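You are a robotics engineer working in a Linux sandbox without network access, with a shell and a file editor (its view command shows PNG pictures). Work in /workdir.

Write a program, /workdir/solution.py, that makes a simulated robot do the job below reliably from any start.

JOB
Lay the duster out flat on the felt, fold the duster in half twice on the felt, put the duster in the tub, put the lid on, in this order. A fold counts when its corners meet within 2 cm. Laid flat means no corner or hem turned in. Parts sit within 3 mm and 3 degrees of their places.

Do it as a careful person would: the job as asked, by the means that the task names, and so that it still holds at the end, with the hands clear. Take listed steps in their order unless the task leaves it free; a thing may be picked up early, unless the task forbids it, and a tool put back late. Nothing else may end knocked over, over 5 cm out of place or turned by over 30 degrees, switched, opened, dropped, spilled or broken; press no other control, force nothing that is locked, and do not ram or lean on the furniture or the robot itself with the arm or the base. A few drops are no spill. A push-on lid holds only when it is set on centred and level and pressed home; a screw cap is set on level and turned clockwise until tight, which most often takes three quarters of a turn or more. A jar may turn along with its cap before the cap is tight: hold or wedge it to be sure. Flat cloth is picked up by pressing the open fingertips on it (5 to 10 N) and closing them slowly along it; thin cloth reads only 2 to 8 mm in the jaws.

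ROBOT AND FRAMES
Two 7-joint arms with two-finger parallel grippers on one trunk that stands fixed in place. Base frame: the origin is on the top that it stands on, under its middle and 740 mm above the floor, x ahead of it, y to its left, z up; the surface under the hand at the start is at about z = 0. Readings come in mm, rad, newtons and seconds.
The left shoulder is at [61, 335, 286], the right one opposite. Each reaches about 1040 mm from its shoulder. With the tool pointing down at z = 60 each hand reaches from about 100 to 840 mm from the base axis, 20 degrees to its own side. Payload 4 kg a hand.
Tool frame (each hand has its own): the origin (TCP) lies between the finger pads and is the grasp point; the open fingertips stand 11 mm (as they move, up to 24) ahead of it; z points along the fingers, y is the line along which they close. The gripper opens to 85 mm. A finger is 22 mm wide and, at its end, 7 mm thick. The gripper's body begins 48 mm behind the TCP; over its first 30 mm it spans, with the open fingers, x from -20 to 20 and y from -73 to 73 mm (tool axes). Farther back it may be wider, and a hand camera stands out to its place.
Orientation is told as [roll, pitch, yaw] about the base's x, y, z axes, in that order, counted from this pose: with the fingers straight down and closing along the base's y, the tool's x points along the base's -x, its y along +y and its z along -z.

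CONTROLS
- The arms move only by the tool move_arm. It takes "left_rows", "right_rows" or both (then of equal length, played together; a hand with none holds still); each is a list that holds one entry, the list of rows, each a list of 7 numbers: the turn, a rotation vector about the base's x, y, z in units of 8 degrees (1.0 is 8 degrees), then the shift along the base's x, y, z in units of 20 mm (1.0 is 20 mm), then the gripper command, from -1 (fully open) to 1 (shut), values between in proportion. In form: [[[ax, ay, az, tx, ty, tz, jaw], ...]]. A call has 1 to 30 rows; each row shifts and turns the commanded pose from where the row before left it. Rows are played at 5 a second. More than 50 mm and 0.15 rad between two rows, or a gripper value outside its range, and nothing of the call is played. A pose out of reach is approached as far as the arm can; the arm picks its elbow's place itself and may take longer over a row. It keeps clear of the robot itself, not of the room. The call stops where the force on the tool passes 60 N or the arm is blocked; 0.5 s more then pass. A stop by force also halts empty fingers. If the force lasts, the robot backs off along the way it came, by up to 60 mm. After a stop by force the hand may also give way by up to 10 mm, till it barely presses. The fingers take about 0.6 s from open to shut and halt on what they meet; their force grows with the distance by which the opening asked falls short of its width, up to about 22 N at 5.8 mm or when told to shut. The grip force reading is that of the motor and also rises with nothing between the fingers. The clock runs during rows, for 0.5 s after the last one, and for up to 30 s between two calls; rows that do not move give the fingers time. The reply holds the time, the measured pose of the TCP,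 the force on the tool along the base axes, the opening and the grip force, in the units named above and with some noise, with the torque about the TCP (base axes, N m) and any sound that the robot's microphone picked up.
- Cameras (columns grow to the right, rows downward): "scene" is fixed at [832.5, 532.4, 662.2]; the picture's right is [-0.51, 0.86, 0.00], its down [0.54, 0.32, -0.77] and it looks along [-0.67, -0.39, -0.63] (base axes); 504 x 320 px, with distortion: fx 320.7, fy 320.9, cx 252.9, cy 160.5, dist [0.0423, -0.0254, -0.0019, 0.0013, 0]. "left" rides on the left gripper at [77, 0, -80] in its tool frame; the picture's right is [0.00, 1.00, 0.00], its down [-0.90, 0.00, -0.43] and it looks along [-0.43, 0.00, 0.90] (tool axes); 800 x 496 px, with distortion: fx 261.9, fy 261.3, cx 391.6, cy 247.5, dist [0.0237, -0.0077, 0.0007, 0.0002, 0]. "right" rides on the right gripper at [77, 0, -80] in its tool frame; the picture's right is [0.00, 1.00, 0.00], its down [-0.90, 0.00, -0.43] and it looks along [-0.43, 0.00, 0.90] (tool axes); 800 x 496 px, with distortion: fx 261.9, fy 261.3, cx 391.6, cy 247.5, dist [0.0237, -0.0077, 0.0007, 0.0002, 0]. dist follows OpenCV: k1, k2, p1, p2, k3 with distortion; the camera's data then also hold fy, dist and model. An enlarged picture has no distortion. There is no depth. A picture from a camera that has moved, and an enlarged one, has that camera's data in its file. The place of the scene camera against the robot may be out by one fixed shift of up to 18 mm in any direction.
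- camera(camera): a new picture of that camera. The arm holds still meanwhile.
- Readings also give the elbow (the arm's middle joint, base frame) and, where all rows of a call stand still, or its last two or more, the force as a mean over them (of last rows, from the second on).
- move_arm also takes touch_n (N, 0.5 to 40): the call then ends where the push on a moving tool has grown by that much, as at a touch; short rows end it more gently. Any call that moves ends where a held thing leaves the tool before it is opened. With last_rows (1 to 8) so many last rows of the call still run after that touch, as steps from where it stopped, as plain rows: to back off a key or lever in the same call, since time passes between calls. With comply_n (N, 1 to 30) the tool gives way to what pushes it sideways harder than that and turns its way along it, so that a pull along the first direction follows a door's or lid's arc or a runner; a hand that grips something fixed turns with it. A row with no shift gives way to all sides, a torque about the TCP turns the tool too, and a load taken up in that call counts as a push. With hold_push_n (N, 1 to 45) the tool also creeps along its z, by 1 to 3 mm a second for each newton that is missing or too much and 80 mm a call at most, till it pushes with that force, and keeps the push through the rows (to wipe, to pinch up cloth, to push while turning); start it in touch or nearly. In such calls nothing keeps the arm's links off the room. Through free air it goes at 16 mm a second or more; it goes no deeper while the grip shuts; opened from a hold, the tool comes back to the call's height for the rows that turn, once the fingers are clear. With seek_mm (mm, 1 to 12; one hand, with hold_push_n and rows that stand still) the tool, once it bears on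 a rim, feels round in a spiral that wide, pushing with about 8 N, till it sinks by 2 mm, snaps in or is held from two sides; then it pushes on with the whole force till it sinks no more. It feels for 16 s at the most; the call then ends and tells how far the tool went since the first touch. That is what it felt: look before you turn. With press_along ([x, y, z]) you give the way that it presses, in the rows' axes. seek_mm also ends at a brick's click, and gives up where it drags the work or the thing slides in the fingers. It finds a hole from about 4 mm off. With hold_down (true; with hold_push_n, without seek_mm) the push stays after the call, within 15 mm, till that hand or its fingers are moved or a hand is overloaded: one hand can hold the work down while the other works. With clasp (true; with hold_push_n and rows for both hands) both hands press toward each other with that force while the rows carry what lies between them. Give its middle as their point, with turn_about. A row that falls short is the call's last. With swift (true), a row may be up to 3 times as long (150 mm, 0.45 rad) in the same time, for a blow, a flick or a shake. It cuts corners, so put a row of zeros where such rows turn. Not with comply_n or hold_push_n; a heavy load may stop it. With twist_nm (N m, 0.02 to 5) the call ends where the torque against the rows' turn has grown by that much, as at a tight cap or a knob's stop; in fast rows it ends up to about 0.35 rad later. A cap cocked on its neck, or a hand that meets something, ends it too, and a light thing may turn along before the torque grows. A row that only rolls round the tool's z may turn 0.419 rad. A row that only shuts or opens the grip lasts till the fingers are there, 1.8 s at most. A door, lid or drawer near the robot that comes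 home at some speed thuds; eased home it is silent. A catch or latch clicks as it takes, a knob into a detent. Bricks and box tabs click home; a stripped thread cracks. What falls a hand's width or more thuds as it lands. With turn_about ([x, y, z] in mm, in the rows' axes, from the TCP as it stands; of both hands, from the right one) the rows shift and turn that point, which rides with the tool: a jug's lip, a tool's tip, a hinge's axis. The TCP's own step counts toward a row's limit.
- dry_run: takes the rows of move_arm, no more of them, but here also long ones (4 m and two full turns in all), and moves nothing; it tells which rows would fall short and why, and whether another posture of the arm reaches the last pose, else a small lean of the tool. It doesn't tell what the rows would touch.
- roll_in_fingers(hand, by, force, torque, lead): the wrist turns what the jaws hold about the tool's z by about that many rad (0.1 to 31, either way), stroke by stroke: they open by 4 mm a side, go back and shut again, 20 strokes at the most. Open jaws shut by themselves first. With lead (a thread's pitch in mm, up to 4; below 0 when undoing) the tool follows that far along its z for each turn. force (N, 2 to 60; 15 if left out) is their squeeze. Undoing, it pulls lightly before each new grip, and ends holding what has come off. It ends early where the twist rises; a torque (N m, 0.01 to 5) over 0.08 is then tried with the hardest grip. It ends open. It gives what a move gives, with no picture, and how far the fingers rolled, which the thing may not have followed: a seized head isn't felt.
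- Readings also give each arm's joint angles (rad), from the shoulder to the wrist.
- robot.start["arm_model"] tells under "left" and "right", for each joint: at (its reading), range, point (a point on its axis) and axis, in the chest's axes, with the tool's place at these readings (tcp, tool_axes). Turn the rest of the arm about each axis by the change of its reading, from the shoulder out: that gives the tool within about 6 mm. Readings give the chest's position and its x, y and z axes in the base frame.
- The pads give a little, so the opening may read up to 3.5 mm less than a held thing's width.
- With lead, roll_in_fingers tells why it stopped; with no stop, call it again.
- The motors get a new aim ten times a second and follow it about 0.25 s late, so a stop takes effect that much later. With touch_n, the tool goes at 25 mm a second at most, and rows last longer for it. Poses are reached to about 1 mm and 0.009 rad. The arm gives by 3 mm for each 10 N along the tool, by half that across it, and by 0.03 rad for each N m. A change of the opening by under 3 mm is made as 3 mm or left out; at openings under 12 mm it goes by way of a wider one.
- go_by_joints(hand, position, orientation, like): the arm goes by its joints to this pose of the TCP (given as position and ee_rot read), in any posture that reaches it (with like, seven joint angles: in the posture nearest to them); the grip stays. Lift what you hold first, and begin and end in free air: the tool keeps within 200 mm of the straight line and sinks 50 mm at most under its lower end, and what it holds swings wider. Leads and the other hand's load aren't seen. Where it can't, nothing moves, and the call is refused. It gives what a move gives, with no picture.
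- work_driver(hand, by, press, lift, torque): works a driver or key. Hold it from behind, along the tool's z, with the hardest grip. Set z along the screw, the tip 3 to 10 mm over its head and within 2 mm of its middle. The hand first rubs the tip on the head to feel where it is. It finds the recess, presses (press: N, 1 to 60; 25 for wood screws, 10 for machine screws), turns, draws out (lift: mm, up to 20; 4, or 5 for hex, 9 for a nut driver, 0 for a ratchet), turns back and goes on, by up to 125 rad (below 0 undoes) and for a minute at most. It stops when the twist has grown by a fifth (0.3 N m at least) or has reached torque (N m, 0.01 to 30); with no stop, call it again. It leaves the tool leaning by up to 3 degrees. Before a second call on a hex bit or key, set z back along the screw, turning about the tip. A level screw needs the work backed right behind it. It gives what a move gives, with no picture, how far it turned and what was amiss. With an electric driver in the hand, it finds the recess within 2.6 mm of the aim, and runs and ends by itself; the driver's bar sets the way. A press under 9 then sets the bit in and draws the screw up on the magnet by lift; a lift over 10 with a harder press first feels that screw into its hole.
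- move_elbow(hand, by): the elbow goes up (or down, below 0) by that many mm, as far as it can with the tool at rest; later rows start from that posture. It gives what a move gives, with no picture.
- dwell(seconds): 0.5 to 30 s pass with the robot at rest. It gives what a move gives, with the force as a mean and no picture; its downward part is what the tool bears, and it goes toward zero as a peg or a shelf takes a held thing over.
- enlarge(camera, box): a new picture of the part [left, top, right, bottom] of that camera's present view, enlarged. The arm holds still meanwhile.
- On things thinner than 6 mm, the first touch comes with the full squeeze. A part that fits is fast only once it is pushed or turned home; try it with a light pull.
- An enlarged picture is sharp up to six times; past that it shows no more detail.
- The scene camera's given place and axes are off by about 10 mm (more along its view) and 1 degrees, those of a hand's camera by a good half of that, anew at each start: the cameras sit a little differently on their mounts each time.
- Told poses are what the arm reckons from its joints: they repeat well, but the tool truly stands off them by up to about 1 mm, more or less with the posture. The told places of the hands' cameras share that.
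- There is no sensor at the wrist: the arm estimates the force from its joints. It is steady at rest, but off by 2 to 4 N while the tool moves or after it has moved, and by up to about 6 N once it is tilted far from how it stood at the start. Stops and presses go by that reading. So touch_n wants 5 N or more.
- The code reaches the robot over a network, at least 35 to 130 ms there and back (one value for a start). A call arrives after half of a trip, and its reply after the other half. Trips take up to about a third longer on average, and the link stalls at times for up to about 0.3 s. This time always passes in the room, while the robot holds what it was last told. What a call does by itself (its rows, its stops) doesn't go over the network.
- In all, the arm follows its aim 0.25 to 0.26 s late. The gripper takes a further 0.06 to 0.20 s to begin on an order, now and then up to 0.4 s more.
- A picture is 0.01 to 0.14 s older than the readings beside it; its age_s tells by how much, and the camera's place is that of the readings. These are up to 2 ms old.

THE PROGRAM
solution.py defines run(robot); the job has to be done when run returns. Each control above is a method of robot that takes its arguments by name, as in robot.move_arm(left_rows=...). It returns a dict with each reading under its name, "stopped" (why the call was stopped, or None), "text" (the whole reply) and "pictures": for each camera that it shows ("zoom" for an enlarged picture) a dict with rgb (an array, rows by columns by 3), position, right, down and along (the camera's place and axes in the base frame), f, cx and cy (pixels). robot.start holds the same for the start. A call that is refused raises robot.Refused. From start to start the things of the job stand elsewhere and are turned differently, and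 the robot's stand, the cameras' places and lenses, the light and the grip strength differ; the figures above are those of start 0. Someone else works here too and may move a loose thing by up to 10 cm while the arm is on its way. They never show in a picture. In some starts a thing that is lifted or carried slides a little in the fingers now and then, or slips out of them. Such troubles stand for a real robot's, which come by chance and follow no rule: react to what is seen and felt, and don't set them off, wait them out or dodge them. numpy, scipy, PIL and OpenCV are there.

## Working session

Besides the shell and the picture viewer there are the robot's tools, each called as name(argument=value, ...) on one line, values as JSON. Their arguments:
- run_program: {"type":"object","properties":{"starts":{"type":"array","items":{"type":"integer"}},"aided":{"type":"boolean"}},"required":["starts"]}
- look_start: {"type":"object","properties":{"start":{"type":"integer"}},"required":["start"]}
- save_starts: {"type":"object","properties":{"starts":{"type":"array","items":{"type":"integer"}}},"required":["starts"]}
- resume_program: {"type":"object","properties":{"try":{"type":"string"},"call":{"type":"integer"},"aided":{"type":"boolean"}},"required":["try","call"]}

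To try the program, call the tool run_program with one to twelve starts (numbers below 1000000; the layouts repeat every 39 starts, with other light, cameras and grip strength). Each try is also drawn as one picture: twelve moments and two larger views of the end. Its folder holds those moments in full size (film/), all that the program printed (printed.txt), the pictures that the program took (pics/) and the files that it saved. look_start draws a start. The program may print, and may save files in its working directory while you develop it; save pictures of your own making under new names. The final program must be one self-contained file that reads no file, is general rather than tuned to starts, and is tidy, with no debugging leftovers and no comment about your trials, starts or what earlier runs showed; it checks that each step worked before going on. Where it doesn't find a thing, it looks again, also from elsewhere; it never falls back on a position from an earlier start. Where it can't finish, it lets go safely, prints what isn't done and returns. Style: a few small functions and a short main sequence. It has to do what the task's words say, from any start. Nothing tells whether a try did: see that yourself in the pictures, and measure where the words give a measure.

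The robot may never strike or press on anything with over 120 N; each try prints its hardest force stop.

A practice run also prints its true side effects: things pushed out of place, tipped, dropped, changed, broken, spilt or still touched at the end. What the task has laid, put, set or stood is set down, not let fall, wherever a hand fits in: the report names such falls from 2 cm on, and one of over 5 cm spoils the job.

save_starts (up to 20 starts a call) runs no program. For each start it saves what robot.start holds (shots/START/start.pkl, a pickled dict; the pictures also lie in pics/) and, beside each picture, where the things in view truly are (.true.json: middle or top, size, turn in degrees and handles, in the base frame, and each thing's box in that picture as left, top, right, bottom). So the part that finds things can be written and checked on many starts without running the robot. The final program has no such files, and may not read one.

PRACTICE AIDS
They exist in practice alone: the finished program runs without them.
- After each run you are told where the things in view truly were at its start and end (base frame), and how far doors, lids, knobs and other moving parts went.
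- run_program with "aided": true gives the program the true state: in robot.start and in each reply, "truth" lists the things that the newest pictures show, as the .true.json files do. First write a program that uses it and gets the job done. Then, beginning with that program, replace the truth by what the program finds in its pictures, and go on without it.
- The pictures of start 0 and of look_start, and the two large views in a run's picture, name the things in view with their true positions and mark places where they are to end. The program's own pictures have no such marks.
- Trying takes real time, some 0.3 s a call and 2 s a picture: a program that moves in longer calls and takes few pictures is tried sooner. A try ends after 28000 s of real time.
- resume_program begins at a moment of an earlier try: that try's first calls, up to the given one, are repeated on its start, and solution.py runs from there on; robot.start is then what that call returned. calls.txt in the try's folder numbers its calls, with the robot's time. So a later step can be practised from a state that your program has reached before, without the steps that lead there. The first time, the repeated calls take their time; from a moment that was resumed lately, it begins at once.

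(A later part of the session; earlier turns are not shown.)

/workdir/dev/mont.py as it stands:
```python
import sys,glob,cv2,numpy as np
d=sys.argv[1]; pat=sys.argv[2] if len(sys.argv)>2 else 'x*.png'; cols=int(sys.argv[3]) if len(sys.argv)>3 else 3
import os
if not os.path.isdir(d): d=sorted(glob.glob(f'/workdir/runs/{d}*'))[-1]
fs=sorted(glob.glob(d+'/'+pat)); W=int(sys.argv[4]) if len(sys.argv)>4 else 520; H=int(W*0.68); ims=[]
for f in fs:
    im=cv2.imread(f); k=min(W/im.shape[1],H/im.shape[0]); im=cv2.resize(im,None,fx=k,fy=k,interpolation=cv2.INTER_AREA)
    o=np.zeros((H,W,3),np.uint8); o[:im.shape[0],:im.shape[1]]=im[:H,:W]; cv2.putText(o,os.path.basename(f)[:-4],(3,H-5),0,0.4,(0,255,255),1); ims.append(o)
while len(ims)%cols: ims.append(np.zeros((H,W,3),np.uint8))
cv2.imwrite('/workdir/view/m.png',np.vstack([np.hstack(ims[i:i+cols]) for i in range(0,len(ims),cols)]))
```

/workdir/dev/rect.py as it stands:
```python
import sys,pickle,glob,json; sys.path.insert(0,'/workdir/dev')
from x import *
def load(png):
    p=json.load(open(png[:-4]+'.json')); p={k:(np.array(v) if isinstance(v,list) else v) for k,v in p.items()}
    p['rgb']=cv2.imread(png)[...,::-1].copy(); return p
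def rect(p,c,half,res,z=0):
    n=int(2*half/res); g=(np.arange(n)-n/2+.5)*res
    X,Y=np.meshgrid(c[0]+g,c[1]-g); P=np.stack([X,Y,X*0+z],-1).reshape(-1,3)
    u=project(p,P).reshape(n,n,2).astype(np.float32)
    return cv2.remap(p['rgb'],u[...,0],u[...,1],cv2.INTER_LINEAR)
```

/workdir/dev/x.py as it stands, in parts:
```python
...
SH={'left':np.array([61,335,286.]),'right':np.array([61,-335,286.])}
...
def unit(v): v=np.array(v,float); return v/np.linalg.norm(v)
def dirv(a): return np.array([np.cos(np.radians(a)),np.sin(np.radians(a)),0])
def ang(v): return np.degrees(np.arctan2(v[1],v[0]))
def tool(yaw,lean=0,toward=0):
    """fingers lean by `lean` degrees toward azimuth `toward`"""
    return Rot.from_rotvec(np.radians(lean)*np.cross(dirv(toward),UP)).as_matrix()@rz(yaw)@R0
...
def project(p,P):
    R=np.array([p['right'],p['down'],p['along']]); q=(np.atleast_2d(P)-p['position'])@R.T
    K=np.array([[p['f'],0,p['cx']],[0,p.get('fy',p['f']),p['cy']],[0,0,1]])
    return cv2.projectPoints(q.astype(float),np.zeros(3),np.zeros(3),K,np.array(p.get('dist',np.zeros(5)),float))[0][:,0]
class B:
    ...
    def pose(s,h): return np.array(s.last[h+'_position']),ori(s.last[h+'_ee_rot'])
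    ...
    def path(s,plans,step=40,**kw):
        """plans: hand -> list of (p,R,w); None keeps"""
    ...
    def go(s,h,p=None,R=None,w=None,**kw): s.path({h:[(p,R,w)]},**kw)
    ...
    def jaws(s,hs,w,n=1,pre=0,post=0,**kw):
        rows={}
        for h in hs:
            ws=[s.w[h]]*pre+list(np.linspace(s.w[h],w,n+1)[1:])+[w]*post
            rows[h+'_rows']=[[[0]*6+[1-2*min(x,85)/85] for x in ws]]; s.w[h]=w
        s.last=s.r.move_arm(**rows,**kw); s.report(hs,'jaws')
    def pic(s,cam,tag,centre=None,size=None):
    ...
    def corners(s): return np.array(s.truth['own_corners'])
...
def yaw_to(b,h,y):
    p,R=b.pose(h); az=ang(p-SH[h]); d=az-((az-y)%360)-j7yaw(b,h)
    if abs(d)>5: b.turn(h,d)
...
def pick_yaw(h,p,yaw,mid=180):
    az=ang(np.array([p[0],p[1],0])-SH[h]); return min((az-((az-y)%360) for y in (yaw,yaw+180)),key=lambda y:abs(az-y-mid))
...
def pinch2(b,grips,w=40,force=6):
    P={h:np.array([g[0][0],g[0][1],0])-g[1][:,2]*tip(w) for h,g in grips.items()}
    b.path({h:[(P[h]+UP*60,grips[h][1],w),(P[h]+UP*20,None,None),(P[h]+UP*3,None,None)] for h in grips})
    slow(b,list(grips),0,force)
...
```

View /workdir/view/m.png

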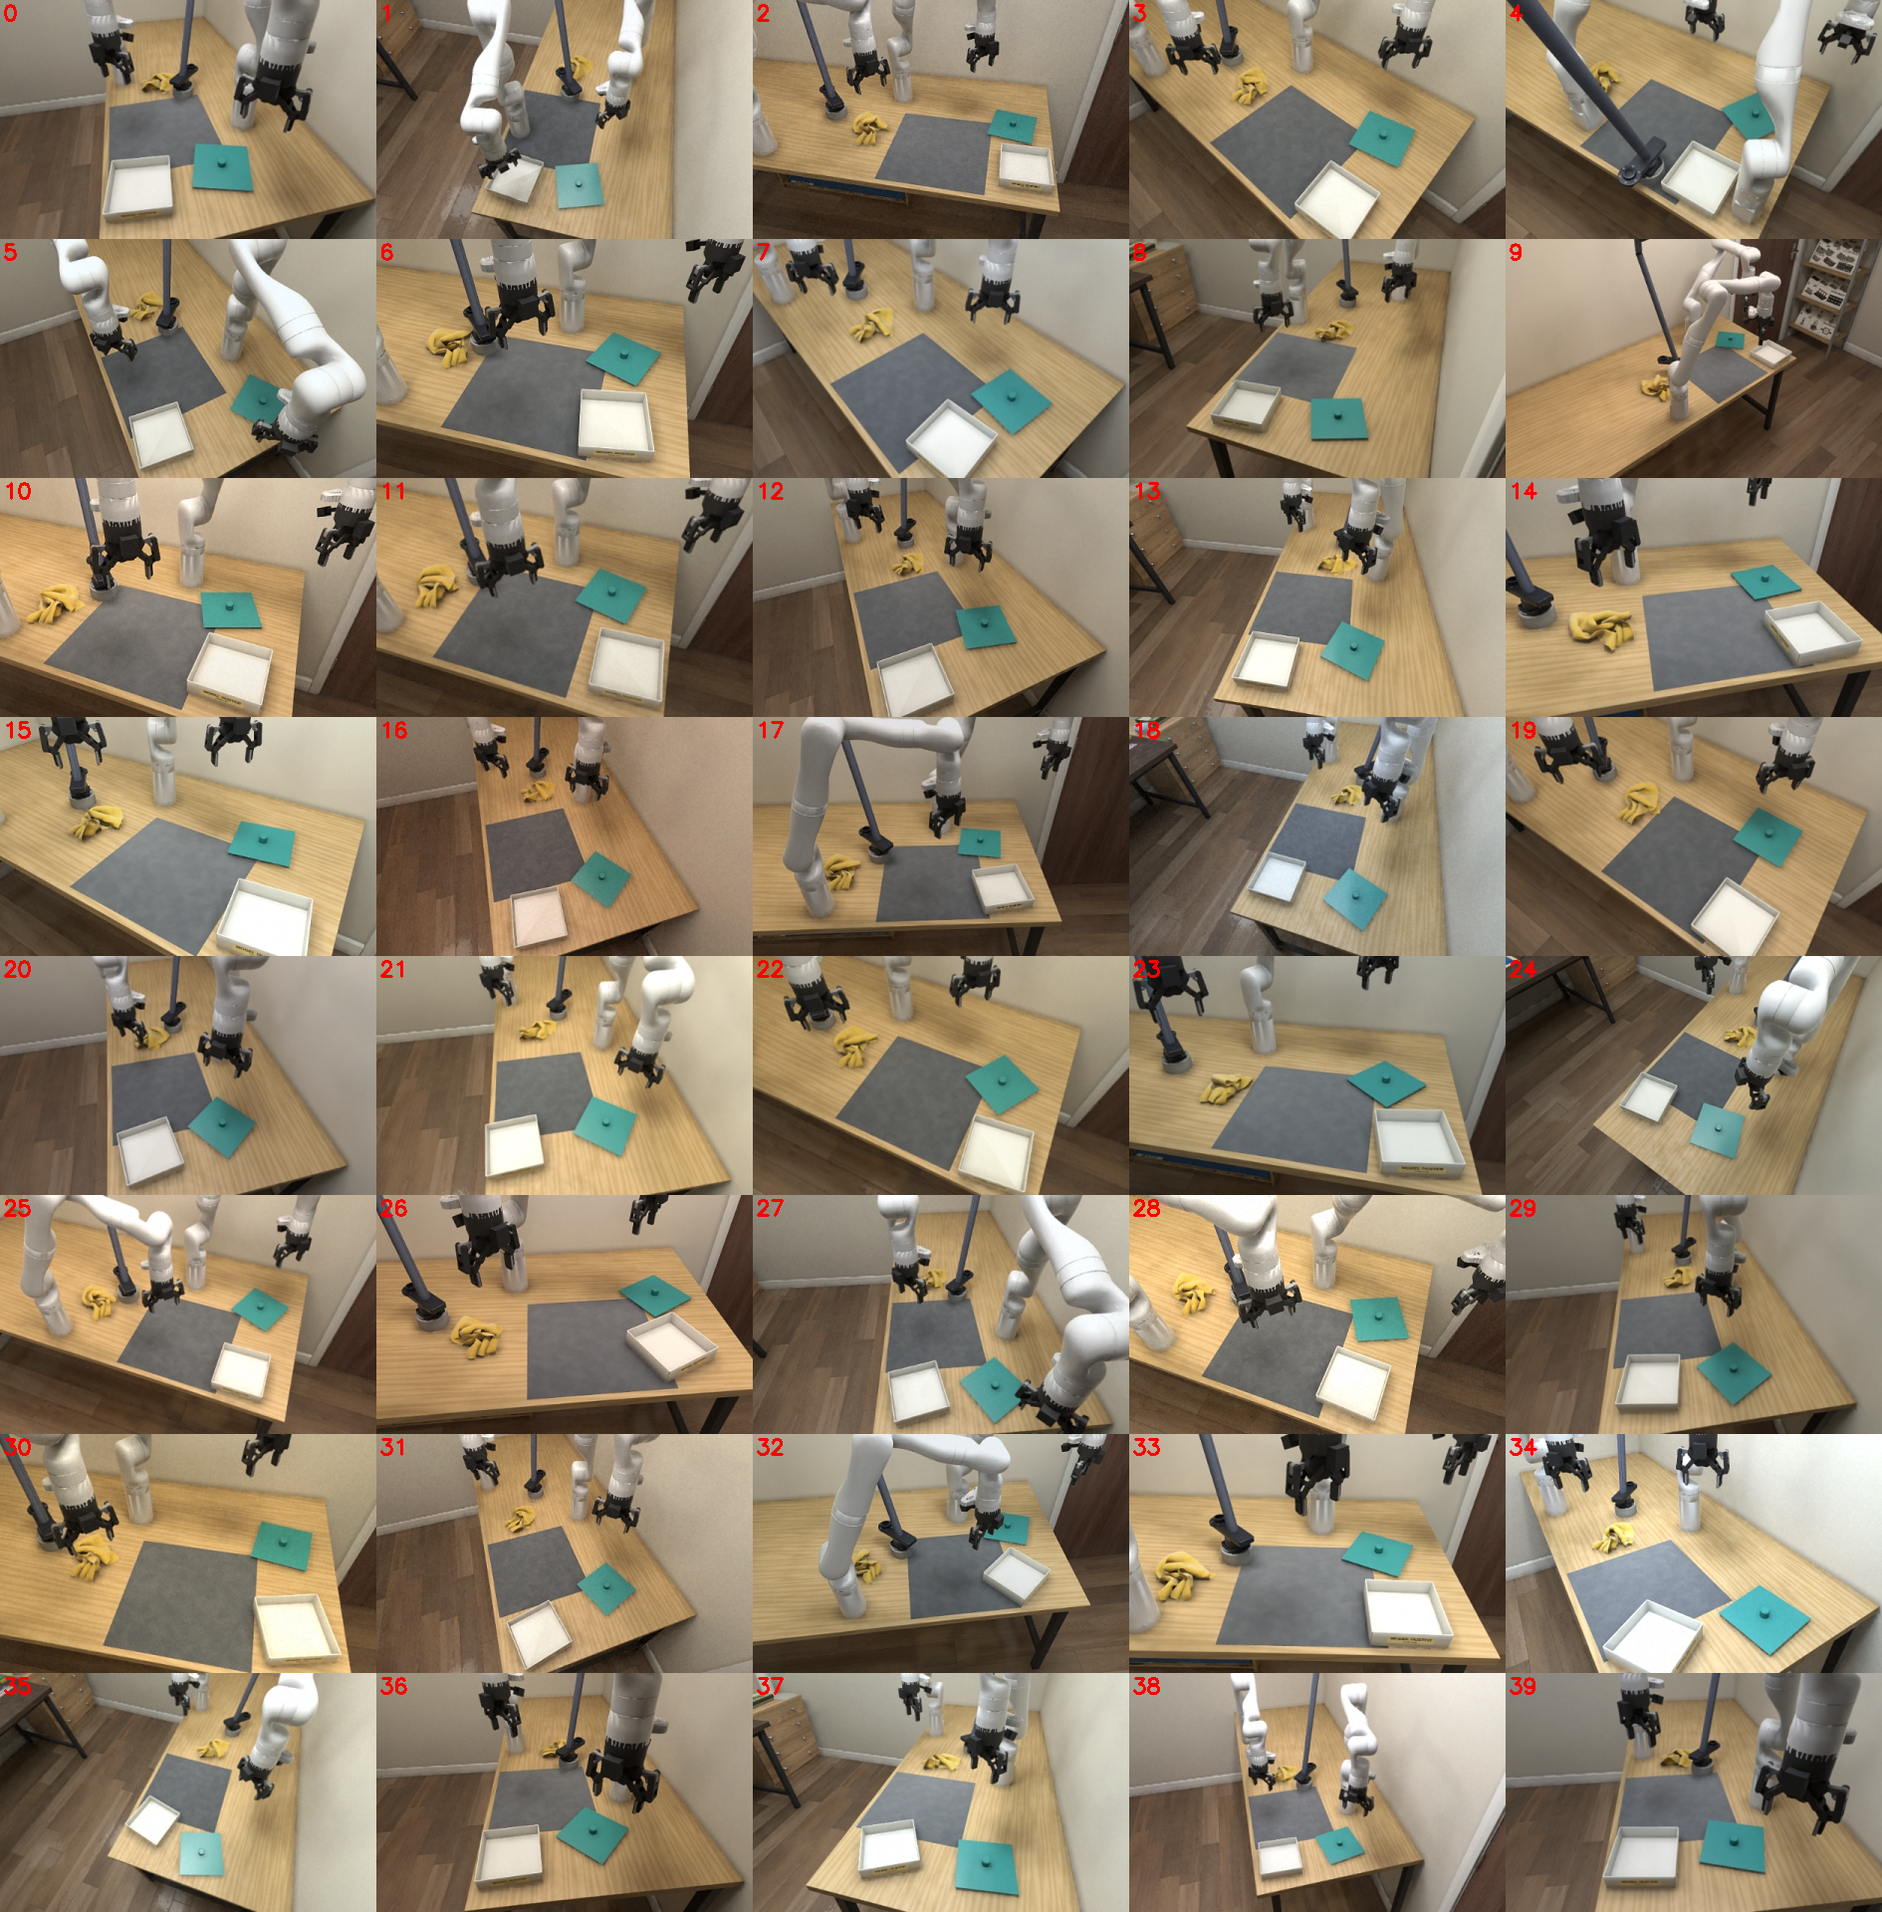

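```bash
cd /workdir; python - <<'E'
import json,numpy as np,pickle
np.set_printoptions(precision=0,suppress=True,linewidth=200)
for s in range(40):
    T={t['name']:t for t in json.load(open(f'shots/{s}/pics/000_scene.true.json'))['things']}
    d=T['duster']; C=np.array(d['own_corners']); st=pickle.load(open(f'shots/{s}/start.pkl','rb'))
    f=T['felt']; a=np.radians(f['yaw']); M=np.array([[np.cos(a),np.sin(a)],[-np.sin(a),np.cos(a)]])
    rel=lambda p:M@(np.array(p[:2])-f['top'][:2])
    print(s,np.linalg.norm(C-np.roll(C,-1,0),axis=1),d['top_z'],d['lies_open'],'felt',f['top'][:2],'du',rel(d['centre']),'tub',rel(T['tub']['centre']),T['tub']['yaw']-f['yaw'],'lid',rel(T['tub lid']['centre']),T['tub lid']['yaw']-f['yaw'],np.array(st['left_position']),np.array(st['right_position']))
E
```

```text
0 [ 84. 189. 133. 100.] 56.0 0.28 felt [262.0, 64.0] du [-346.   37.] tub [ 274. -106.] 83.0 lid [244. 172.] -18.0 [394. 475. 320.] [376.  -2. 280.]
1 [ 85. 173. 120.  83.] 61.0 0.27 felt [134.0, -191.0] du [-419.   21.] tub [293. -89.] 174.0 lid [260. 183.] -72.0 [373. -52. 258.] [ 330. -503.  251.]
2 [ 88. 196. 129. 108.] 63.0 0.29 felt [474.0, 276.0] du [-335.   54.] tub [350. -66.] 1.0 lid [301. 200.] -99.0 [432. 517. 296.] [371.  64. 330.]
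3 [ 90. 196. 135.  76.] 59.0 0.26 felt [474.0, 276.0] du [-318.   72.] tub [286. -76.] 5.0 lid [249. 240.] -168.0 [413. 629. 298.] [376.   3. 258.]
4 [ 80. 197. 120. 128.] 63.0 0.26 felt [160.0, 70.0] du [-373.   82.] tub [236. -96.] 180.0 lid [267. 253.] 242.0 [454.  67. 256.] [ 513. -375.  305.]
5 [ 77. 198.  74. 149.] 56.0 0.27 felt [262.0, 64.0] du [-416.   98.] tub [ 255. -106.] -8.0 lid [312. 310.] 31.0 [507. 525. 256.] [376. -14. 261.]
6 [ 81. 186.  72. 155.] 65.0 0.27 felt [262.0, 64.0] du [-348.   99.] tub [264. -93.] 10.0 lid [262. 198.] -112.0 [449. 498. 303.] [376.   4. 315.]
7 [ 89. 206. 132. 131.] 58.0 0.27 felt [544.0, 346.0] du [-370.   67.] tub [243. -40.] 9.0 lid [252. 222.] -184.0 [481. 579. 274.] [375.  31. 270.]
8 [ 71. 171. 118.  70.] 57.0 0.26 felt [417.0, -474.0] du [-296.   64.] tub [325. -62.] 96.0 lid [255. 262.] -69.0 [537. -84. 291.] [ 476. -583.  248.]
9 [ 85. 190. 102. 157.] 63.0 0.29 felt [262.0, 64.0] du [-402.   91.] tub [ 342. -113.] 3.0 lid [276. 187.] 40.0 [384. 253. 341.] [452. -83. 345.]
10 [ 85. 190.  84. 127.] 54.0 0.27 felt [262.0, 64.0] du [-345.   14.] tub [299. -64.] -1.0 lid [228. 211.] 21.0 [475. 551. 278.] [376.  11. 297.]
11 [ 64. 185.  98. 117.] 60.0 0.25 felt [262.0, 64.0] du [-360.   37.] tub [351. -73.] 3.0 lid [253. 197.] -194.0 [460. 514. 299.] [376.  24. 298.]
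12 [ 78. 181. 110. 107.] 59.0 0.25 felt [474.0, 276.0] du [-306.   87.] tub [317. -88.] -1.0 lid [203. 238.] 75.0 [444. 496. 269.] [369.  71. 289.]
13 [103. 172. 116. 110.] 61.0 0.27 felt [474.0, 276.0] du [-314.  105.] tub [318. -81.] 89.0 lid [213. 227.] -202.0 [398. 466. 314.] [373.  48. 268.]
14 [ 80. 198. 135. 104.] 65.0 0.28 felt [474.0, 276.0] du [-337.   43.] tub [ 249. -105.] -86.0 lid [244. 209.] -171.0 [424. 621. 291.] [376.   2. 291.]
15 [ 92. 180.  66. 152.] 62.0 0.27 felt [474.0, 276.0] du [-366.   55.] tub [315. -57.] 8.0 lid [194. 262.] -170.0 [420. 465. 308.] [369.  74. 324.]
16 [ 79. 186.  38. 138.] 51.0 0.26 felt [474.0, 276.0] du [-356.   97.] tub [320. -46.] -4.0 lid [235. 254.] -146.0 [360. 465. 351.] [370.  63. 297.]
17 [ 88. 184.  83. 137.] 52.0 0.26 felt [262.0, 64.0] du [-384.   37.] tub [270. -85.] 8.0 lid [227. 217.] -10.0 [436. 588. 346.] [375.  30. 343.]
18 [ 86. 195. 149.  92.] 63.0 0.27 felt [474.0, 276.0] du [-346.   65.] tub [284. -97.] 90.0 lid [265. 238.] 67.0 [388. 515. 350.] [372.  51. 276.]
19 [ 84. 185. 114. 114.] 41.0 0.28 felt [474.0, 276.0] du [-299.   90.] tub [ 254. -104.] -3.0 lid [198. 249.] -2.0 [450. 552. 280.] [376.  18. 342.]
20 [ 84. 151.  80. 102.] 47.0 0.25 felt [403.0, 205.0] du [-358.   -0.] tub [270. -76.] 8.0 lid [224. 210.] 35.0 [434. 485. 336.] [370.  67. 224.]
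21 [ 85. 204. 145.  77.] 61.0 0.26 felt [474.0, 276.0] du [-397.    1.] tub [ 245. -129.] 94.0 lid [206. 225.] -217.0 [395. 613. 249.] [376.   2. 300.]
22 [ 92. 177.  87. 136.] 63.0 0.27 felt [474.0, 276.0] du [-329.   73.] tub [ 320. -103.] 6.0 lid [252. 163.] -212.0 [398. 484. 304.] [372.  59. 320.]
23 [ 78. 148.  69. 139.] 62.0 0.2 felt [474.0, 276.0] du [-290.   41.] tub [ 322. -100.] 9.0 lid [241. 177.] 48.0 [411. 592. 315.] [376.  10. 343.]
24 [ 83. 185. 120.  96.] 62.0 0.26 felt [474.0, 276.0] du [-350.   81.] tub [240. -95.] -80.0 lid [191. 238.] 13.0 [387. 584. 328.] [376.  25. 314.]
25 [ 76. 193. 102. 103.] 57.0 0.28 felt [332.0, 134.0] du [-443.   52.] tub [279. -97.] 0.0 lid [281. 269.] -203.0 [389. 563. 307.] [373.  50. 281.]
26 [ 85. 176. 108. 101.] 62.0 0.25 felt [474.0, 276.0] du [-373.   40.] tub [229. -65.] 24.0 lid [272. 216.] 29.0 [470. 525. 304.] [376.  15. 347.]
27 [ 79. 195. 138.  84.] 52.0 0.27 felt [262.0, 64.0] du [-378.   11.] tub [312. -77.] -169.0 lid [309. 214.] -149.0 [457. 597. 249.] [372.  62. 290.]
28 [ 81. 207. 154.  71.] 57.0 0.27 felt [262.0, 64.0] du [-435.   81.] tub [283. -72.] -94.0 lid [302. 217.] -67.0 [526. 552. 262.] [375.  28. 337.]
29 [ 75. 173. 140.  90.] 61.0 0.26 felt [474.0, 276.0] du [-339.   92.] tub [301. -68.] -99.0 lid [292. 224.] 119.0 [522. 556. 263.] [375.  34. 293.]
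30 [ 86. 170. 102. 123.] 58.0 0.24 felt [474.0, 276.0] du [-366.   86.] tub [315. -66.] 14.0 lid [293. 277.] -100.0 [428. 553. 349.] [372.  60. 287.]
31 [ 85. 184. 134.  78.] 47.0 0.27 felt [474.0, 276.0] du [-327.   -4.] tub [332. -66.] 11.0 lid [231. 277.] -160.0 [401. 587. 352.] [375.  31. 349.]
32 [ 77. 195.  54. 145.] 55.0 0.26 felt [262.0, 64.0] du [-411.   67.] tub [222. -74.] 131.0 lid [264. 223.] -201.0 [499. 500. 313.] [374.  45. 270.]
33 [ 82. 191. 122. 119.] 61.0 0.27 felt [262.0, 64.0] du [-377.   28.] tub [ 262. -110.] -1.0 lid [240. 177.] -27.0 [438. 482. 286.] [376.  -5. 349.]
34 [ 86. 195. 140.  88.] 64.0 0.27 felt [474.0, 276.0] du [-327.   11.] tub [237. -73.] 120.0 lid [316. 245.] 8.0 [365. 446. 343.] [375.  24. 293.]
35 [ 73. 201.  60. 167.] 66.0 0.26 felt [474.0, 276.0] du [-323.   62.] tub [249. -93.] -14.0 lid [321. 175.] -72.0 [378. 573. 348.] [376.   8. 303.]
36 [ 83. 178. 116. 103.] 51.0 0.27 felt [262.0, 64.0] du [-382.   93.] tub [ 317. -112.] 92.0 lid [240. 172.] -43.0 [445. 480. 325.] [375.  29. 333.]
37 [ 85. 188.  52. 170.] 65.0 0.25 felt [474.0, 276.0] du [-339.   -8.] tub [284. -28.] 116.0 lid [260. 306.] 7.0 [406. 570. 303.] [376.  19. 295.]
38 [ 84. 181. 107. 114.] 59.0 0.24 felt [262.0, 64.0] du [-363.   27.] tub [ 310. -100.] -3.0 lid [286. 209.] -171.0 [379. 500. 340.] [376.   2. 261.]
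39 [ 84. 189. 133. 100.] 56.0 0.28 felt [262.0, 64.0] du [-346.   37.] tub [ 274. -106.] 83.0 lid [244. 172.] -18.0 [456. 534. 307.] [374.  41. 300.]
```

```bash
cd /workdir; cat > dev/col.py <<'E'
import sys; sys.path.insert(0,'/workdir/dev')
from rect import *
import json
np.set_printoptions(precision=2,suppress=True,linewidth=220)
def sample(p,P):
    u=project(p,P); H,W=p['rgb'].shape[:2]; ok=(u[:,0]>0)&(u[:,0]<W-1)&(u[:,1]>0)&(u[:,1]<(H-1 if W<600 else 290))&(((P-p['position'])@p['along'])>50)
    if ok.sum()<len(P)*0.6: return None
    u=u[ok].round().astype(int); x=np.log(p['rgb'][u[:,1],u[:,0]].astype(float)+4)
    return np.c_[x[:,0]-x[:,1],x[:,2]-x[:,1],x[:,1]]
g=np.stack(np.meshgrid(np.linspace(-1,1,15),np.linspace(-1,1,15),[0]),-1).reshape(-1,3)
for s in range(0,40):
    T={t['name']:t for t in json.load(open(f'shots/{s}/pics/000_scene.true.json'))['things']}
    f=np.array(T['felt']['top']); a=T['felt']['yaw']
    for cam in ('scene','left','right'):
        p=load(f'shots/{s}/pics/000_{cam}.png')
        w=sample(p,f+dirv(a+90)*300+g*60-dirv(a)*60); fe=sample(p,f+g*100); d=sample(p,np.array(T['duster']['centre'])+g*50+[0,0,15]); l=sample(p,np.array(T['tub lid']['centre'])+g*50); t=sample(p,np.array(T['duster tub']['top'])+g*30+[0,0,20])
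        if fe is None or d is None: continue
        m=np.median(fe,0); R=lambda x: None if x is None else np.median(x,0)-m
        print(s,cam[0],'felt',m,'wood',R(w),'dus',R(d),'lid',R(l),'tub',R(t))
E
python dev/col.py
```

```text
0 s felt [-0.02  0.01  4.74] wood [ 0.18 -0.33  0.38] dus [ 0.2  -0.66  0.25] lid [-0.72 -0.04  0.31] tub [ 0.03 -0.04  0.75]
1 s felt [-0.02  0.02  4.54] wood [ 0.19 -0.37  0.45] dus [ 0.2  -0.67  0.47] lid [-0.33 -0.05  0.63] tub [ 0.03 -0.06  0.87]
2 s felt [0.   0.01 4.74] wood [ 0.19 -0.39  0.18] dus [ 0.19 -0.66  0.34] lid [-0.77 -0.05  0.18] tub [ 0.02 -0.06  0.72]
2 r felt [-0.03  0.02  4.57] wood [ 0.19 -0.38  0.38] dus [ 0.21 -0.67  0.29] lid [-0.87 -0.06  0.31] tub None
3 s felt [-0.02 -0.01  4.66] wood [ 0.19 -0.36  0.51] dus [ 0.21 -0.67  0.4 ] lid [-0.73 -0.05  0.37] tub [ 0.02 -0.04  0.88]
4 s felt [-0.04  0.    4.69] wood [ 0.19 -0.37  0.43] dus [ 0.2  -0.63  0.26] lid [-0.69 -0.06  0.22] tub [ 0.02 -0.04  0.83]
5 s felt [-0.02  0.    4.55] wood [ 0.18 -0.35  0.48] dus [ 0.21 -0.66  0.37] lid [-0.66 -0.06  0.22] tub [ 0.02 -0.05  0.91]
6 s felt [ 0.   -0.01  4.71] wood [ 0.18 -0.34  0.31] dus [ 0.2  -0.66  0.14] lid [-0.76 -0.05  0.31] tub [ 0.01 -0.05  0.83]
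7 s felt [-0.05  0.06  4.7 ] wood [ 0.2  -0.39  0.27] dus [ 0.2  -0.63  0.41] lid [-0.72 -0.06  0.29] tub [ 0.04 -0.07  0.82]
8 s felt [ 0.   -0.03  4.61] wood [ 0.17 -0.33  0.49] dus [ 0.19 -0.62  0.34] lid [-0.65 -0.03  0.37] tub [ 0.01 -0.03  0.79]
9 s felt [ 0.03 -0.01  4.74] wood [ 0.06 -0.09  0.06] dus [ 0.22 -0.7   0.03] lid [-0.8  -0.05  0.12] tub [ 0.03 -0.06  0.68]
10 s felt [ 0.05 -0.05  4.83] wood [ 0.18 -0.35  0.35] dus [ 0.17 -0.61  0.43] lid [-0.74 -0.04  0.23] tub [-0.03  0.    0.67]
11 s felt [ 0.02 -0.03  4.61] wood [ 0.17 -0.33  0.37] dus [ 0.2  -0.62  0.39] lid [-0.75 -0.05  0.35] tub [ 0.01 -0.04  0.83]
12 s felt [ 0.01 -0.01  4.62] wood [ 0.19 -0.38  0.23] dus [ 0.19 -0.64  0.41] lid [-0.73 -0.05  0.15] tub [ 0.02 -0.04  0.78]
12 r felt [-0.02 -0.01  4.82] wood [ 0.19 -0.38  0.32] dus [ 0.2  -0.63  0.37] lid [-0.82 -0.06  0.22] tub None
13 s felt [-0.02  0.01  4.77] wood [ 0.2  -0.38  0.17] dus [ 0.2  -0.67  0.39] lid [-0.63 -0.05  0.3 ] tub [ 0.02 -0.04  0.79]
14 s felt [-0.02  0.02  4.84] wood [ 0.18 -0.35  0.34] dus [ 0.22 -0.72  0.09] lid [-0.76 -0.05  0.22] tub [ 0.02 -0.06  0.68]
14 r felt [-0.01  0.01  4.74] wood None dus [ 0.2  -0.64  0.28] lid [-0.85 -0.05  0.31] tub None
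15 s felt [-0.03  0.    4.92] wood [ 0.19 -0.38  0.16] dus [ 0.19 -0.63  0.17] lid [-0.73 -0.05  0.18] tub [0.03 0.   0.64]
16 s felt [ 0.09 -0.05  4.51] wood [ 0.2  -0.38  0.36] dus [ 0.2  -0.7   0.37] lid [-0.66 -0.05  0.34] tub [ 0.02 -0.04  0.88]
17 s felt [ 0.01 -0.02  4.61] wood [ 0.19 -0.37  0.36] dus [ 0.2  -0.57  0.45] lid [-0.74 -0.05  0.25] tub [ 0.02 -0.05  0.74]
18 s felt [-0.09  0.1   4.74] wood [ 0.19 -0.34  0.41] dus [ 0.2  -0.49  0.38] lid [-0.43 -0.05  0.38] tub [ 0.04 -0.07  0.76]
19 s felt [-0.01  0.    4.58] wood [ 0.2  -0.38  0.41] dus [ 0.2  -0.64  0.47] lid [-0.71 -0.06  0.27] tub [ 0.03 -0.05  0.92]
19 r felt [-0.03  0.05  4.7 ] wood [ 0.19 -0.37  0.36] dus [ 0.21 -0.67  0.44] lid [-0.81 -0.05  0.2 ] tub None
20 s felt [-0.01  0.04  4.57] wood [ 0.19 -0.37  0.31] dus [ 0.19 -0.53  0.24] lid [-0.65 -0.06  0.28] tub [ 0.03 -0.07  0.85]
21 s felt [-0.01 -0.03  4.79] wood [ 0.19 -0.34  0.49] dus [ 0.21 -0.68  0.35] lid [-0.6  -0.05  0.39] tub [0.01 0.01 0.77]
22 s felt [ 0.   -0.04  4.63] wood [ 0.2  -0.39  0.26] dus [ 0.2  -0.69  0.36] lid [-0.71 -0.05  0.36] tub [ 0.01 -0.03  0.89]
22 r felt [-0.03  0.01  4.67] wood [ 0.2  -0.39  0.23] dus [ 0.2  -0.59  0.36] lid [-0.85 -0.06  0.27] tub None
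23 s felt [-0.05  0.03  4.76] wood [ 0.19 -0.37  0.31] dus [ 0.19 -0.43  0.35] lid [-0.77 -0.05  0.22] tub [ 0.03 -0.06  0.7 ]
23 r felt [-0.01  0.02  4.72] wood [ 0.19 -0.36  0.46] dus [ 0.2  -0.74  0.49] lid [-0.85 -0.05  0.32] tub None
24 s felt [-0.06  0.04  4.64] wood [ 0.14 -0.25 -0.29] dus [ 0.21 -0.69  0.44] lid [-0.34 -0.05  0.49] tub [ 0.04 -0.07  0.84]
25 s felt [ 0.03 -0.04  4.78] wood [ 0.11 -0.18  0.28] dus [ 0.2  -0.66  0.33] lid [-0.73 -0.05  0.27] tub [-0.03  0.01  0.78]
26 s felt [ 0.04 -0.02  4.73] wood [ 0.19 -0.38  0.25] dus [ 0.2  -0.66  0.19] lid [-0.75 -0.05  0.2 ] tub [ 0.   -0.06  0.78]
27 s felt [-0.02  0.01  4.62] wood [ 0.18 -0.34  0.5 ] dus [ 0.19 -0.38  0.47] lid [-0.66 -0.04  0.42] tub [ 0.01 -0.04  0.89]
28 s felt [ 0.01 -0.04  4.77] wood [ 0.18 -0.34  0.52] dus [ 0.18 -0.68  0.55] lid [-0.7  -0.05  0.32] tub [-0.01  0.04  0.79]
29 s felt [-0.02  0.01  4.67] wood [ 0.18 -0.34  0.22] dus [ 0.19 -0.52  0.35] lid [-0.7  -0.05  0.11] tub [ 0.03 -0.05  0.77]
30 s felt [ 0.03 -0.1   4.75] wood [ 0.19 -0.39  0.28] dus [ 0.19 -0.64  0.45] lid [-0.75 -0.06  0.23] tub [-0.03  0.04  0.8 ]
31 s felt [ 0.03 -0.03  4.66] wood [ 0.19 -0.36  0.47] dus [ 0.2  -0.62  0.36] lid [-0.68 -0.05  0.31] tub [ 0.   -0.04  0.85]
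31 r felt [ 0.04 -0.01  4.68] wood [ 0.18 -0.36  0.49] dus [ 0.2  -0.72  0.35] lid [-0.81 -0.06  0.32] tub None
32 s felt [-0.05  0.02  4.62] wood [ 0.19 -0.35  0.5 ] dus [ 0.06 -0.07  0.27] lid [-0.65 -0.05  0.1 ] tub [ 0.03 -0.03  0.83]
33 s felt [-0.02  0.01  4.92] wood [ 0.18 -0.34  0.3 ] dus [ 0.19 -0.6   0.27] lid [-0.75 -0.05  0.25] tub [ 0.02 -0.01  0.64]
34 s felt [-0.07  0.08  5.09] wood [ 0.19 -0.37  0.13] dus [ 0.16 -0.63  0.34] lid [-0.73 -0.05  0.16] tub [ 0.07 -0.08  0.46]
34 l felt [-0.02  0.04  4.74] wood [ 0.19 -0.34  0.38] dus [ 0.22 -0.77  0.39] lid [-0.79 -0.06  0.29] tub None
34 r felt [-0.02  0.04  4.73] wood [ 0.2  -0.37  0.3 ] dus [ 0.21 -0.68  0.37] lid None tub None
35 s felt [-0.04  0.01  4.8 ] wood [ 0.19 -0.33  0.49] dus [ 0.2  -0.62  0.43] lid [-0.25 -0.04  0.58] tub [ 0.04 -0.01  0.75]
35 r felt [-0.02  0.01  4.64] wood [ 0.18 -0.36  0.42] dus [ 0.19 -0.63  0.31] lid None tub None
36 s felt [ 0.03 -0.03  4.67] wood [ 0.1 -0.2  0.2] dus [ 0.15 -0.42 -0.36] lid [-0.73 -0.04  0.29] tub [ 0.01 -0.04  0.76]
37 s felt [-0.05  0.03  5.01] wood [ 0.18 -0.33  0.29] dus [ 0.19 -0.37  0.17] lid [-0.63 -0.04  0.15] tub [ 0.05 -0.03  0.54]
37 r felt [0.   0.02 4.77] wood [ 0.19 -0.34  0.43] dus [ 0.2  -0.68  0.33] lid None tub None
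38 s felt [-0.01  0.03  4.85] wood [ 0.05 -0.05 -0.6 ] dus [ 0.18 -0.35  0.38] lid [-0.71 -0.05  0.28] tub [ 0.02 -0.05  0.67]
39 s felt [-0.03  0.05  4.67] wood [ 0.18 -0.32  0.38] dus [ 0.2  -0.65  0.19] lid [-0.74 -0.04  0.32] tub [ 0.03 -0.05  0.75]
```

```bash
cd /workdir; cat > solution.py <<'E'
import sys; sys.path.insert(0,'/workdir/dev')
from x import *
def meet(b): C=b.corners(); print('meet',np.linalg.norm(C[:,None]-C,axis=2)[np.triu_indices(4,1)])
def things(b):
    T={t['name']:t for t in b.r.camera(camera='scene')['truth']}; print(T['tub'],T['tub lid']); return T
def run(robot):
    b=B(robot); h='left'
    T=things(b); b.pic('scene','s'); meet(b)
    Q=np.array(b.truth['corners'])*[1,1,0]; c=Q.mean(0); M=(Q[0]+Q[1])/2; d=unit(M-c)
    G=M-d*16; y=pick_yaw(h,G,ang(d)+90); print(y)
    b.go(h,G+UP*200,None,46); yaw_to(b,h,y)
    pinch2(b,{h:(G,tool(y))},w=46)
    b.pic('scene','pinched',c+[22,-28,0],300)
    P=b.pose(h)[0]
    b.go(h,P+UP*230-d*60,step=25)
    b.pic('scene','hang',c+[22,-28,120],400)
    U=np.array(T['tub']['centre'])*[1,1,0]; a=T['tub']['yaw']+90; e=dirv(a); y2=y+90 
    print(ang(U-SH[h]),y2)
    R=tool(y2,12,ang(U-SH[h]))
    b.go(h,U-e*150+UP*235,tool(y2,20,ang(U-SH[h])))
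    b.path({h:[(U-e*130+UP*185,None,None),(U-e*40+UP*150,R,None),(U+e*20+UP*110,None,None)]},step=20)
    b.pic('scene','over',U+[22,-28,60],400)
    b.path({h:[(U+e*58+UP*70,tool(y2,6,ang(U-SH[h])),None),(U+e*58+UP*38,None,None)]},step=15)
    b.pic('scene','in',U+[22,-28,30],300)
    b.jaws([h],26,n=2)
    b.go(h,U+e*30+UP*200,R)
    b.pic('scene','free',U+[22,-28,30],300); meet(b)
    b.pic(h,'top',U,260)
    L=np.array(T['tub lid']['centre'])*[1,1,0]; yl=pick_yaw(h,L,T['tub lid']['yaw']); turn=(T['tub']['yaw']-T['tub lid']['yaw']+45)%90-45
    b.go(h,L+UP*200,tool(yl),50); b.go(h,L+UP*36); b.jaws([h],0); b.pic(h,'held')
    b.go(h,L+UP*120); b.pic('scene','lidup',L+[22,-28,90],300); things(b)
    b.go(h,U+UP*110+dirv(46)*2.5,tool(yl+turn)); things(b)
    b.go(h,U+UP*70+dirv(46)*2.5,step=5,touch_n=8); things(b); b.pic('scene','lidon',U+[22,-28,50],260)
    b.jaws([h],50); b.go(h,U+UP*150-dirv(10)*60); things(b); b.pic('scene','end',U+[22,-28,50],260)
E
```

```text
(no output)
```

resume_program(try="016_start2", call=186, aided=true)

```text
start 2: the program ran to its end; ended at 353 s after 36 calls; force stops 0; side effects: none; picture: runs/018_start2/film.png
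truly, at the start (base frame, mm): duster middle [199.0, 77.0, 17.0], its own corners [[311.0, 62.0, 5.0], [261.0, -10.0, 6.0], [125.0, 131.0, 1.0], [252.0, 153.0, 4.0]], 29% lying open; felt top [474.0, 276.0, 0.0], turned 45.0 degrees; duster tub top [768.0, 477.0, 4.0], turned 46.0 degrees; tub middle [768.0, 477.0, 25.0], turned 46.0 degrees; tub lid middle [545.0, 630.0, 17.0], turned -54.0 degrees
truly, at the end (base frame, mm): felt top [474.0, 276.0, 0.0], turned 45.0 degrees; tub middle [770.0, 479.0, 25.0], turned 45.0 degrees; tub lid middle [771.0, 479.0, 60.0], turned -45.0 degrees
aws  l [725.7, 518.3, 37.0] F[0.1, 0.4, 0.0] w26.4 j7 -0.398
[115 t=336.0]   l [746.8, 497.2, 200.4] F[-0.5, -0.2, -0.3] w26.4 j7 -0.438
free corners [[856.0, 496.0, 10.0], [791.0, 449.0, 9.0], [852.0, 474.0, 22.0], [846.0, 486.0, 6.0]] open 0.25 top 38.0 sides [80.2 67.2 20.9 14.7]
meet [80.2 25.4 14.7 67.2 66.4 20.9]
top corners [[856.0, 496.0, 10.0], [791.0, 449.0, 9.0], [852.0, 474.0, 22.0], [846.0, 486.0, 6.0]] open 0.25 top 38.0 sides [80.2 67.2 20.9 14.7]
[122 t=339.6]   l [545.4, 630.5, 200.6] F[2.3, 0.0, 1.3] w50.4 j7 1.306
[124 t=341.3]   l [544.8, 629.4, 35.6] F[-0.3, -0.7, 2.8] w50.4 j7 1.243
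[125 t=342.3] jaws  l [544.5, 630.2, 35.9] F[-0.2, -0.9, 2.4] w27.9 j7 1.243
held corners [[856.0, 496.0, 10.0], [791.0, 449.0, 9.0], [852.0, 474.0, 22.0], [846.0, 486.0, 6.0]] open 0.25 top 38.0 sides [80.2 67.2 20.9 14.7]
[129 t=343.8]   l [544.3, 629.9, 119.3] F[0.1, -1.3, -1.0] w27.9 j7 1.276
lidup corners [[856.0, 496.0, 10.0], [791.0, 449.0, 9.0], [852.0, 474.0, 22.0], [846.0, 486.0, 6.0]] open 0.25 top 38.0 sides [80.2 67.2 20.9 14.7]
{'name': 'tub', 'centre': [768.0, 477.0, 25.0], 'size': [190.0, 190.0, 50.0], 'yaw': 46.0, 'tilt': 0, 'foot_top_z': [0.0, 50.0]} {'name': 'tub lid', 'centre': [545.0, 630.0, 101.0], 'size': [192.0, 192.0, 34.0], 'yaw': -54.0, 'tilt': 0, 'foot_top_z': [84.0, 118.0]}
[134 t=346.9]   l [769.2, 478.7, 109.7] F[0.0, -0.1, 0.2] w27.9 j7 0.977
{'name': 'tub', 'centre': [768.0, 477.0, 25.0], 'size': [190.0, 190.0, 50.0], 'yaw': 46.0, 'tilt': 0, 'foot_top_z': [0.0, 50.0]} {'name': 'tub lid', 'centre': [769.0, 478.0, 91.0], 'size': [192.0, 192.0, 34.0], 'yaw': -45.0, 'tilt': 0, 'foot_top_z': [74.0, 109.0]}
[138 t=349.6]  stopped in row 8 (left hand): the force on the tool changed by as much as was asked; the c l [771.5, 479.2, 78.7] F[-1.0, 0.4, 2.8] w27.9 j7 0.991
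{'name': 'tub', 'centre': [770.0, 479.0, 25.0], 'size': [190.0, 190.0, 50.0], 'yaw': 45.0, 'tilt': 0, 'foot_top_z': [0.0, 50.0]} {'name': 'tub lid', 'centre': [771.0, 479.0, 60.0], 'size': [192.0, 192.0, 34.0], 'yaw': -45.0, 'tilt': 0, 'foot_top_z': [43.0, 77.0]}
[141 t=351.2] jaws  l [771.0, 478.5, 78.9] F[-0.6, 0.9, 2.4] w49.9 j7 0.993
[143 t=352.9]   l [708.7, 467.0, 150.1] F[1.3, 0.7, -0.8] w49.9 j7 1.04
{'name': 'tub', 'centre': [770.0, 479.0, 25.0], 'size': [190.0, 190.0, 50.0], 'yaw': 45.0, 'tilt': 0, 'foot_top_z': [0.0, 50.0]} {'name': 'tub lid', 'centre': [771.0, 479.0, 60.0], 'size': [192.0, 192.0, 34.0], 'yaw': -45.0, 'tilt': 0, 'foot_top_z': [43.0, 77.0]}
```

```bash
cd /workdir; python dev/mont.py 018 'x*.png' 4 480; cut -c1-330 runs/018*/printed.txt
```

```text
{'name': 'tub', 'centre': [768.0, 477.0, 25.0], 'size': [190.0, 190.0, 50.0], 'yaw': 46.0, 'tilt': 0, 'foot_top_z': [0.0, 50.0]} {'name': 'tub lid', 'centre': [545.0, 630.0, 17.0], 'size': [192.0, 192.0, 34.0], 'yaw': -54.0, 'tilt': 0, 'foot_top_z': [0.0, 34.0]}
s corners [[487.0, 223.0, 6.0], [468.0, 232.0, 4.0], [461.0, 222.0, 12.0], [466.0, 237.0, 1.0]] open 0.27 top 32.0 sides [21.1 14.6 19.3 25.7]
meet [21.1 26.7 25.7 14.6  6.2 19.3]
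-231.12537194019973
[3 t=312.2]   l [523.8, 356.9, 199.3] F[-0.4, -0.6, 1.4] w46.0 j7 0.18
[5 t=313.8]   l [523.8, 356.7, 200.4] F[0.5, 0.0, 0.8] w46.0 j7 0.723
[7 t=315.4]   l [523.6, 356.4, 24.2] F[0.0, -0.3, 4.1] w46.4 j7 0.599
[34 t=320.5] slow  l [524.6, 356.7, 26.7] F[0.8, -0.4, 5.7] w4.0 j7 0.604
pinched corners [[493.0, 228.0, 5.0], [480.0, 241.0, 6.0], [467.0, 228.0, 13.0], [473.0, 242.0, 1.0]] open 0.24 top 38.0 sides [18.4 19.7 19.4 24.7]
[52 t=323.5]   l [476.4, 318.2, 254.8] F[-0.4, 0.3, -1.1] w3.5 j7 0.691
hang corners [[514.0, 264.0, 101.0], [457.0, 274.0, 116.0], [472.0, 273.0, 93.0], [503.0, 278.0, 101.0]] open 0.09 top 249.0 sides [59.8 27.5 32.4 17.8]
11.356679088216437 -141.12537194019973
[71 t=327.3]   l [854.6, 370.6, 235.3] F[-0.4, -0.3, -0.6] w3.3 j7 -0.55
[89 t=330.4]   l [753.5, 489.9, 110.0] F[1.7, -1.5, 1.2] w3.3 j7 -0.459
over corners [[865.0, 497.0, 9.0], [807.0, 454.0, 7.0], [862.0, 472.0, 21.0], [855.0, 486.0, 6.0]] open 0.16 top 102.0 sides [72.2 59.5 21.7 15.2]
[102 t=332.6]   l [726.1, 518.0, 38.3] F[0.0, -0.4, 3.3] w3.3 j7 -0.398
in corners [[855.0, 498.0, 9.0], [789.0, 451.0, 20.0], [851.0, 476.0, 22.0], [844.0, 488.0, 6.0]] open 0.22 top 38.0 sides [81.8 66.9 21.2 15.2]
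[110 t=334.3] jaws  l [725.7, 518.3, 37.0] F[0.1, 0.4, 0.0] w26.4 j7 -0.398
[115 t=336.0]   l [746.8, 497.2, 200.4] F[-0.5, -0.2, -0.3] w26.4 j7 -0.438
free corners [[856.0, 496.0, 10.0], [791.0, 449.0, 9.0], [852.0, 474.0, 22.0], [846.0, 486.0, 6.0]] open 0.25 top 38.0 sides [80.2 67.2 20.9 14.7]
meet [80.2 25.4 14.7 67.2 66.4 20.9]
top corners [[856.0, 496.0, 10.0], [791.0, 449.0, 9.0], [852.0, 474.0, 22.0], [846.0, 486.0, 6.0]] open 0.25 top 38.0 sides [80.2 67.2 20.9 14.7]
[122 t=339.6]   l [545.4, 630.5, 200.6] F[2.3, 0.0, 1.3] w50.4 j7 1.306
[124 t=341.3]   l [544.8, 629.4, 35.6] F[-0.3, -0.7, 2.8] w50.4 j7 1.243
[125 t=342.3] jaws  l [544.5, 630.2, 35.9] F[-0.2, -0.9, 2.4] w27.9 j7 1.243
held corners [[856.0, 496.0, 10.0], [791.0, 449.0, 9.0], [852.0, 474.0, 22.0], [846.0, 486.0, 6.0]] open 0.25 top 38.0 sides [80.2 67.2 20.9 14.7]
[129 t=343.8]   l [544.3, 629.9, 119.3] F[0.1, -1.3, -1.0] w27.9 j7 1.276
lidup corners [[856.0, 496.0, 10.0], [791.0, 449.0, 9.0], [852.0, 474.0, 22.0], [846.0, 486.0, 6.0]] open 0.25 top 38.0 sides [80.2 67.2 20.9 14.7]
{'name': 'tub', 'centre': [768.0, 477.0, 25.0], 'size': [190.0, 190.0, 50.0], 'yaw': 46.0, 'tilt': 0, 'foot_top_z': [0.0, 50.0]} {'name': 'tub lid', 'centre': [545.0, 630.0, 101.0], 'size': [192.0, 192.0, 34.0], 'yaw': -54.0, 'tilt': 0, 'foot_top_z': [84.0, 118.0]}
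[134 t=346.9]   l [769.2, 478.7, 109.7] F[0.0, -0.1, 0.2] w27.9 j7 0.977
{'name': 'tub', 'centre': [768.0, 477.0, 25.0], 'size': [190.0, 190.0, 50.0], 'yaw': 46.0, 'tilt': 0, 'foot_top_z': [0.0, 50.0]} {'name': 'tub lid', 'centre': [769.0, 478.0, 91.0], 'size': [192.0, 192.0, 34.0], 'yaw': -45.0, 'tilt': 0, 'foot_top_z': [74.0, 109.0]}
[138 t=349.6]  stopped in row 8 (left hand): the force on the tool changed by as much as was asked; the c l [771.5, 479.2, 78.7] F[-1.0, 0.4, 2.8] w27.9 j7 0.991
{'name': 'tub', 'centre': [770.0, 479.0, 25.0], 'size': [190.0, 190.0, 50.0], 'yaw': 45.0, 'tilt': 0, 'foot_top_z': [0.0, 50.0]} {'name': 'tub lid', 'centre': [771.0, 479.0, 60.0], 'size': [192.0, 192.0, 34.0], 'yaw': -45.0, 'tilt': 0, 'foot_top_z': [43.0, 77.0]}
[141 t=351.2] jaws  l [771.0, 478.5, 78.9] F[-0.6, 0.9, 2.4] w49.9 j7 0.993
[143 t=352.9]   l [708.7, 467.0, 150.1] F[1.3, 0.7, -0.8] w49.9 j7 1.04
{'name': 'tub', 'centre': [770.0, 479.0, 25.0], 'size': [190.0, 190.0, 50.0], 'yaw': 45.0, 'tilt': 0, 'foot_top_z': [0.0, 50.0]} {'name': 'tub lid', 'centre': [771.0, 479.0, 60.0], 'size': [192.0, 192.0, 34.0], 'yaw': -45.0, 'tilt': 0, 'foot_top_z': [43.0, 77.0]}
```

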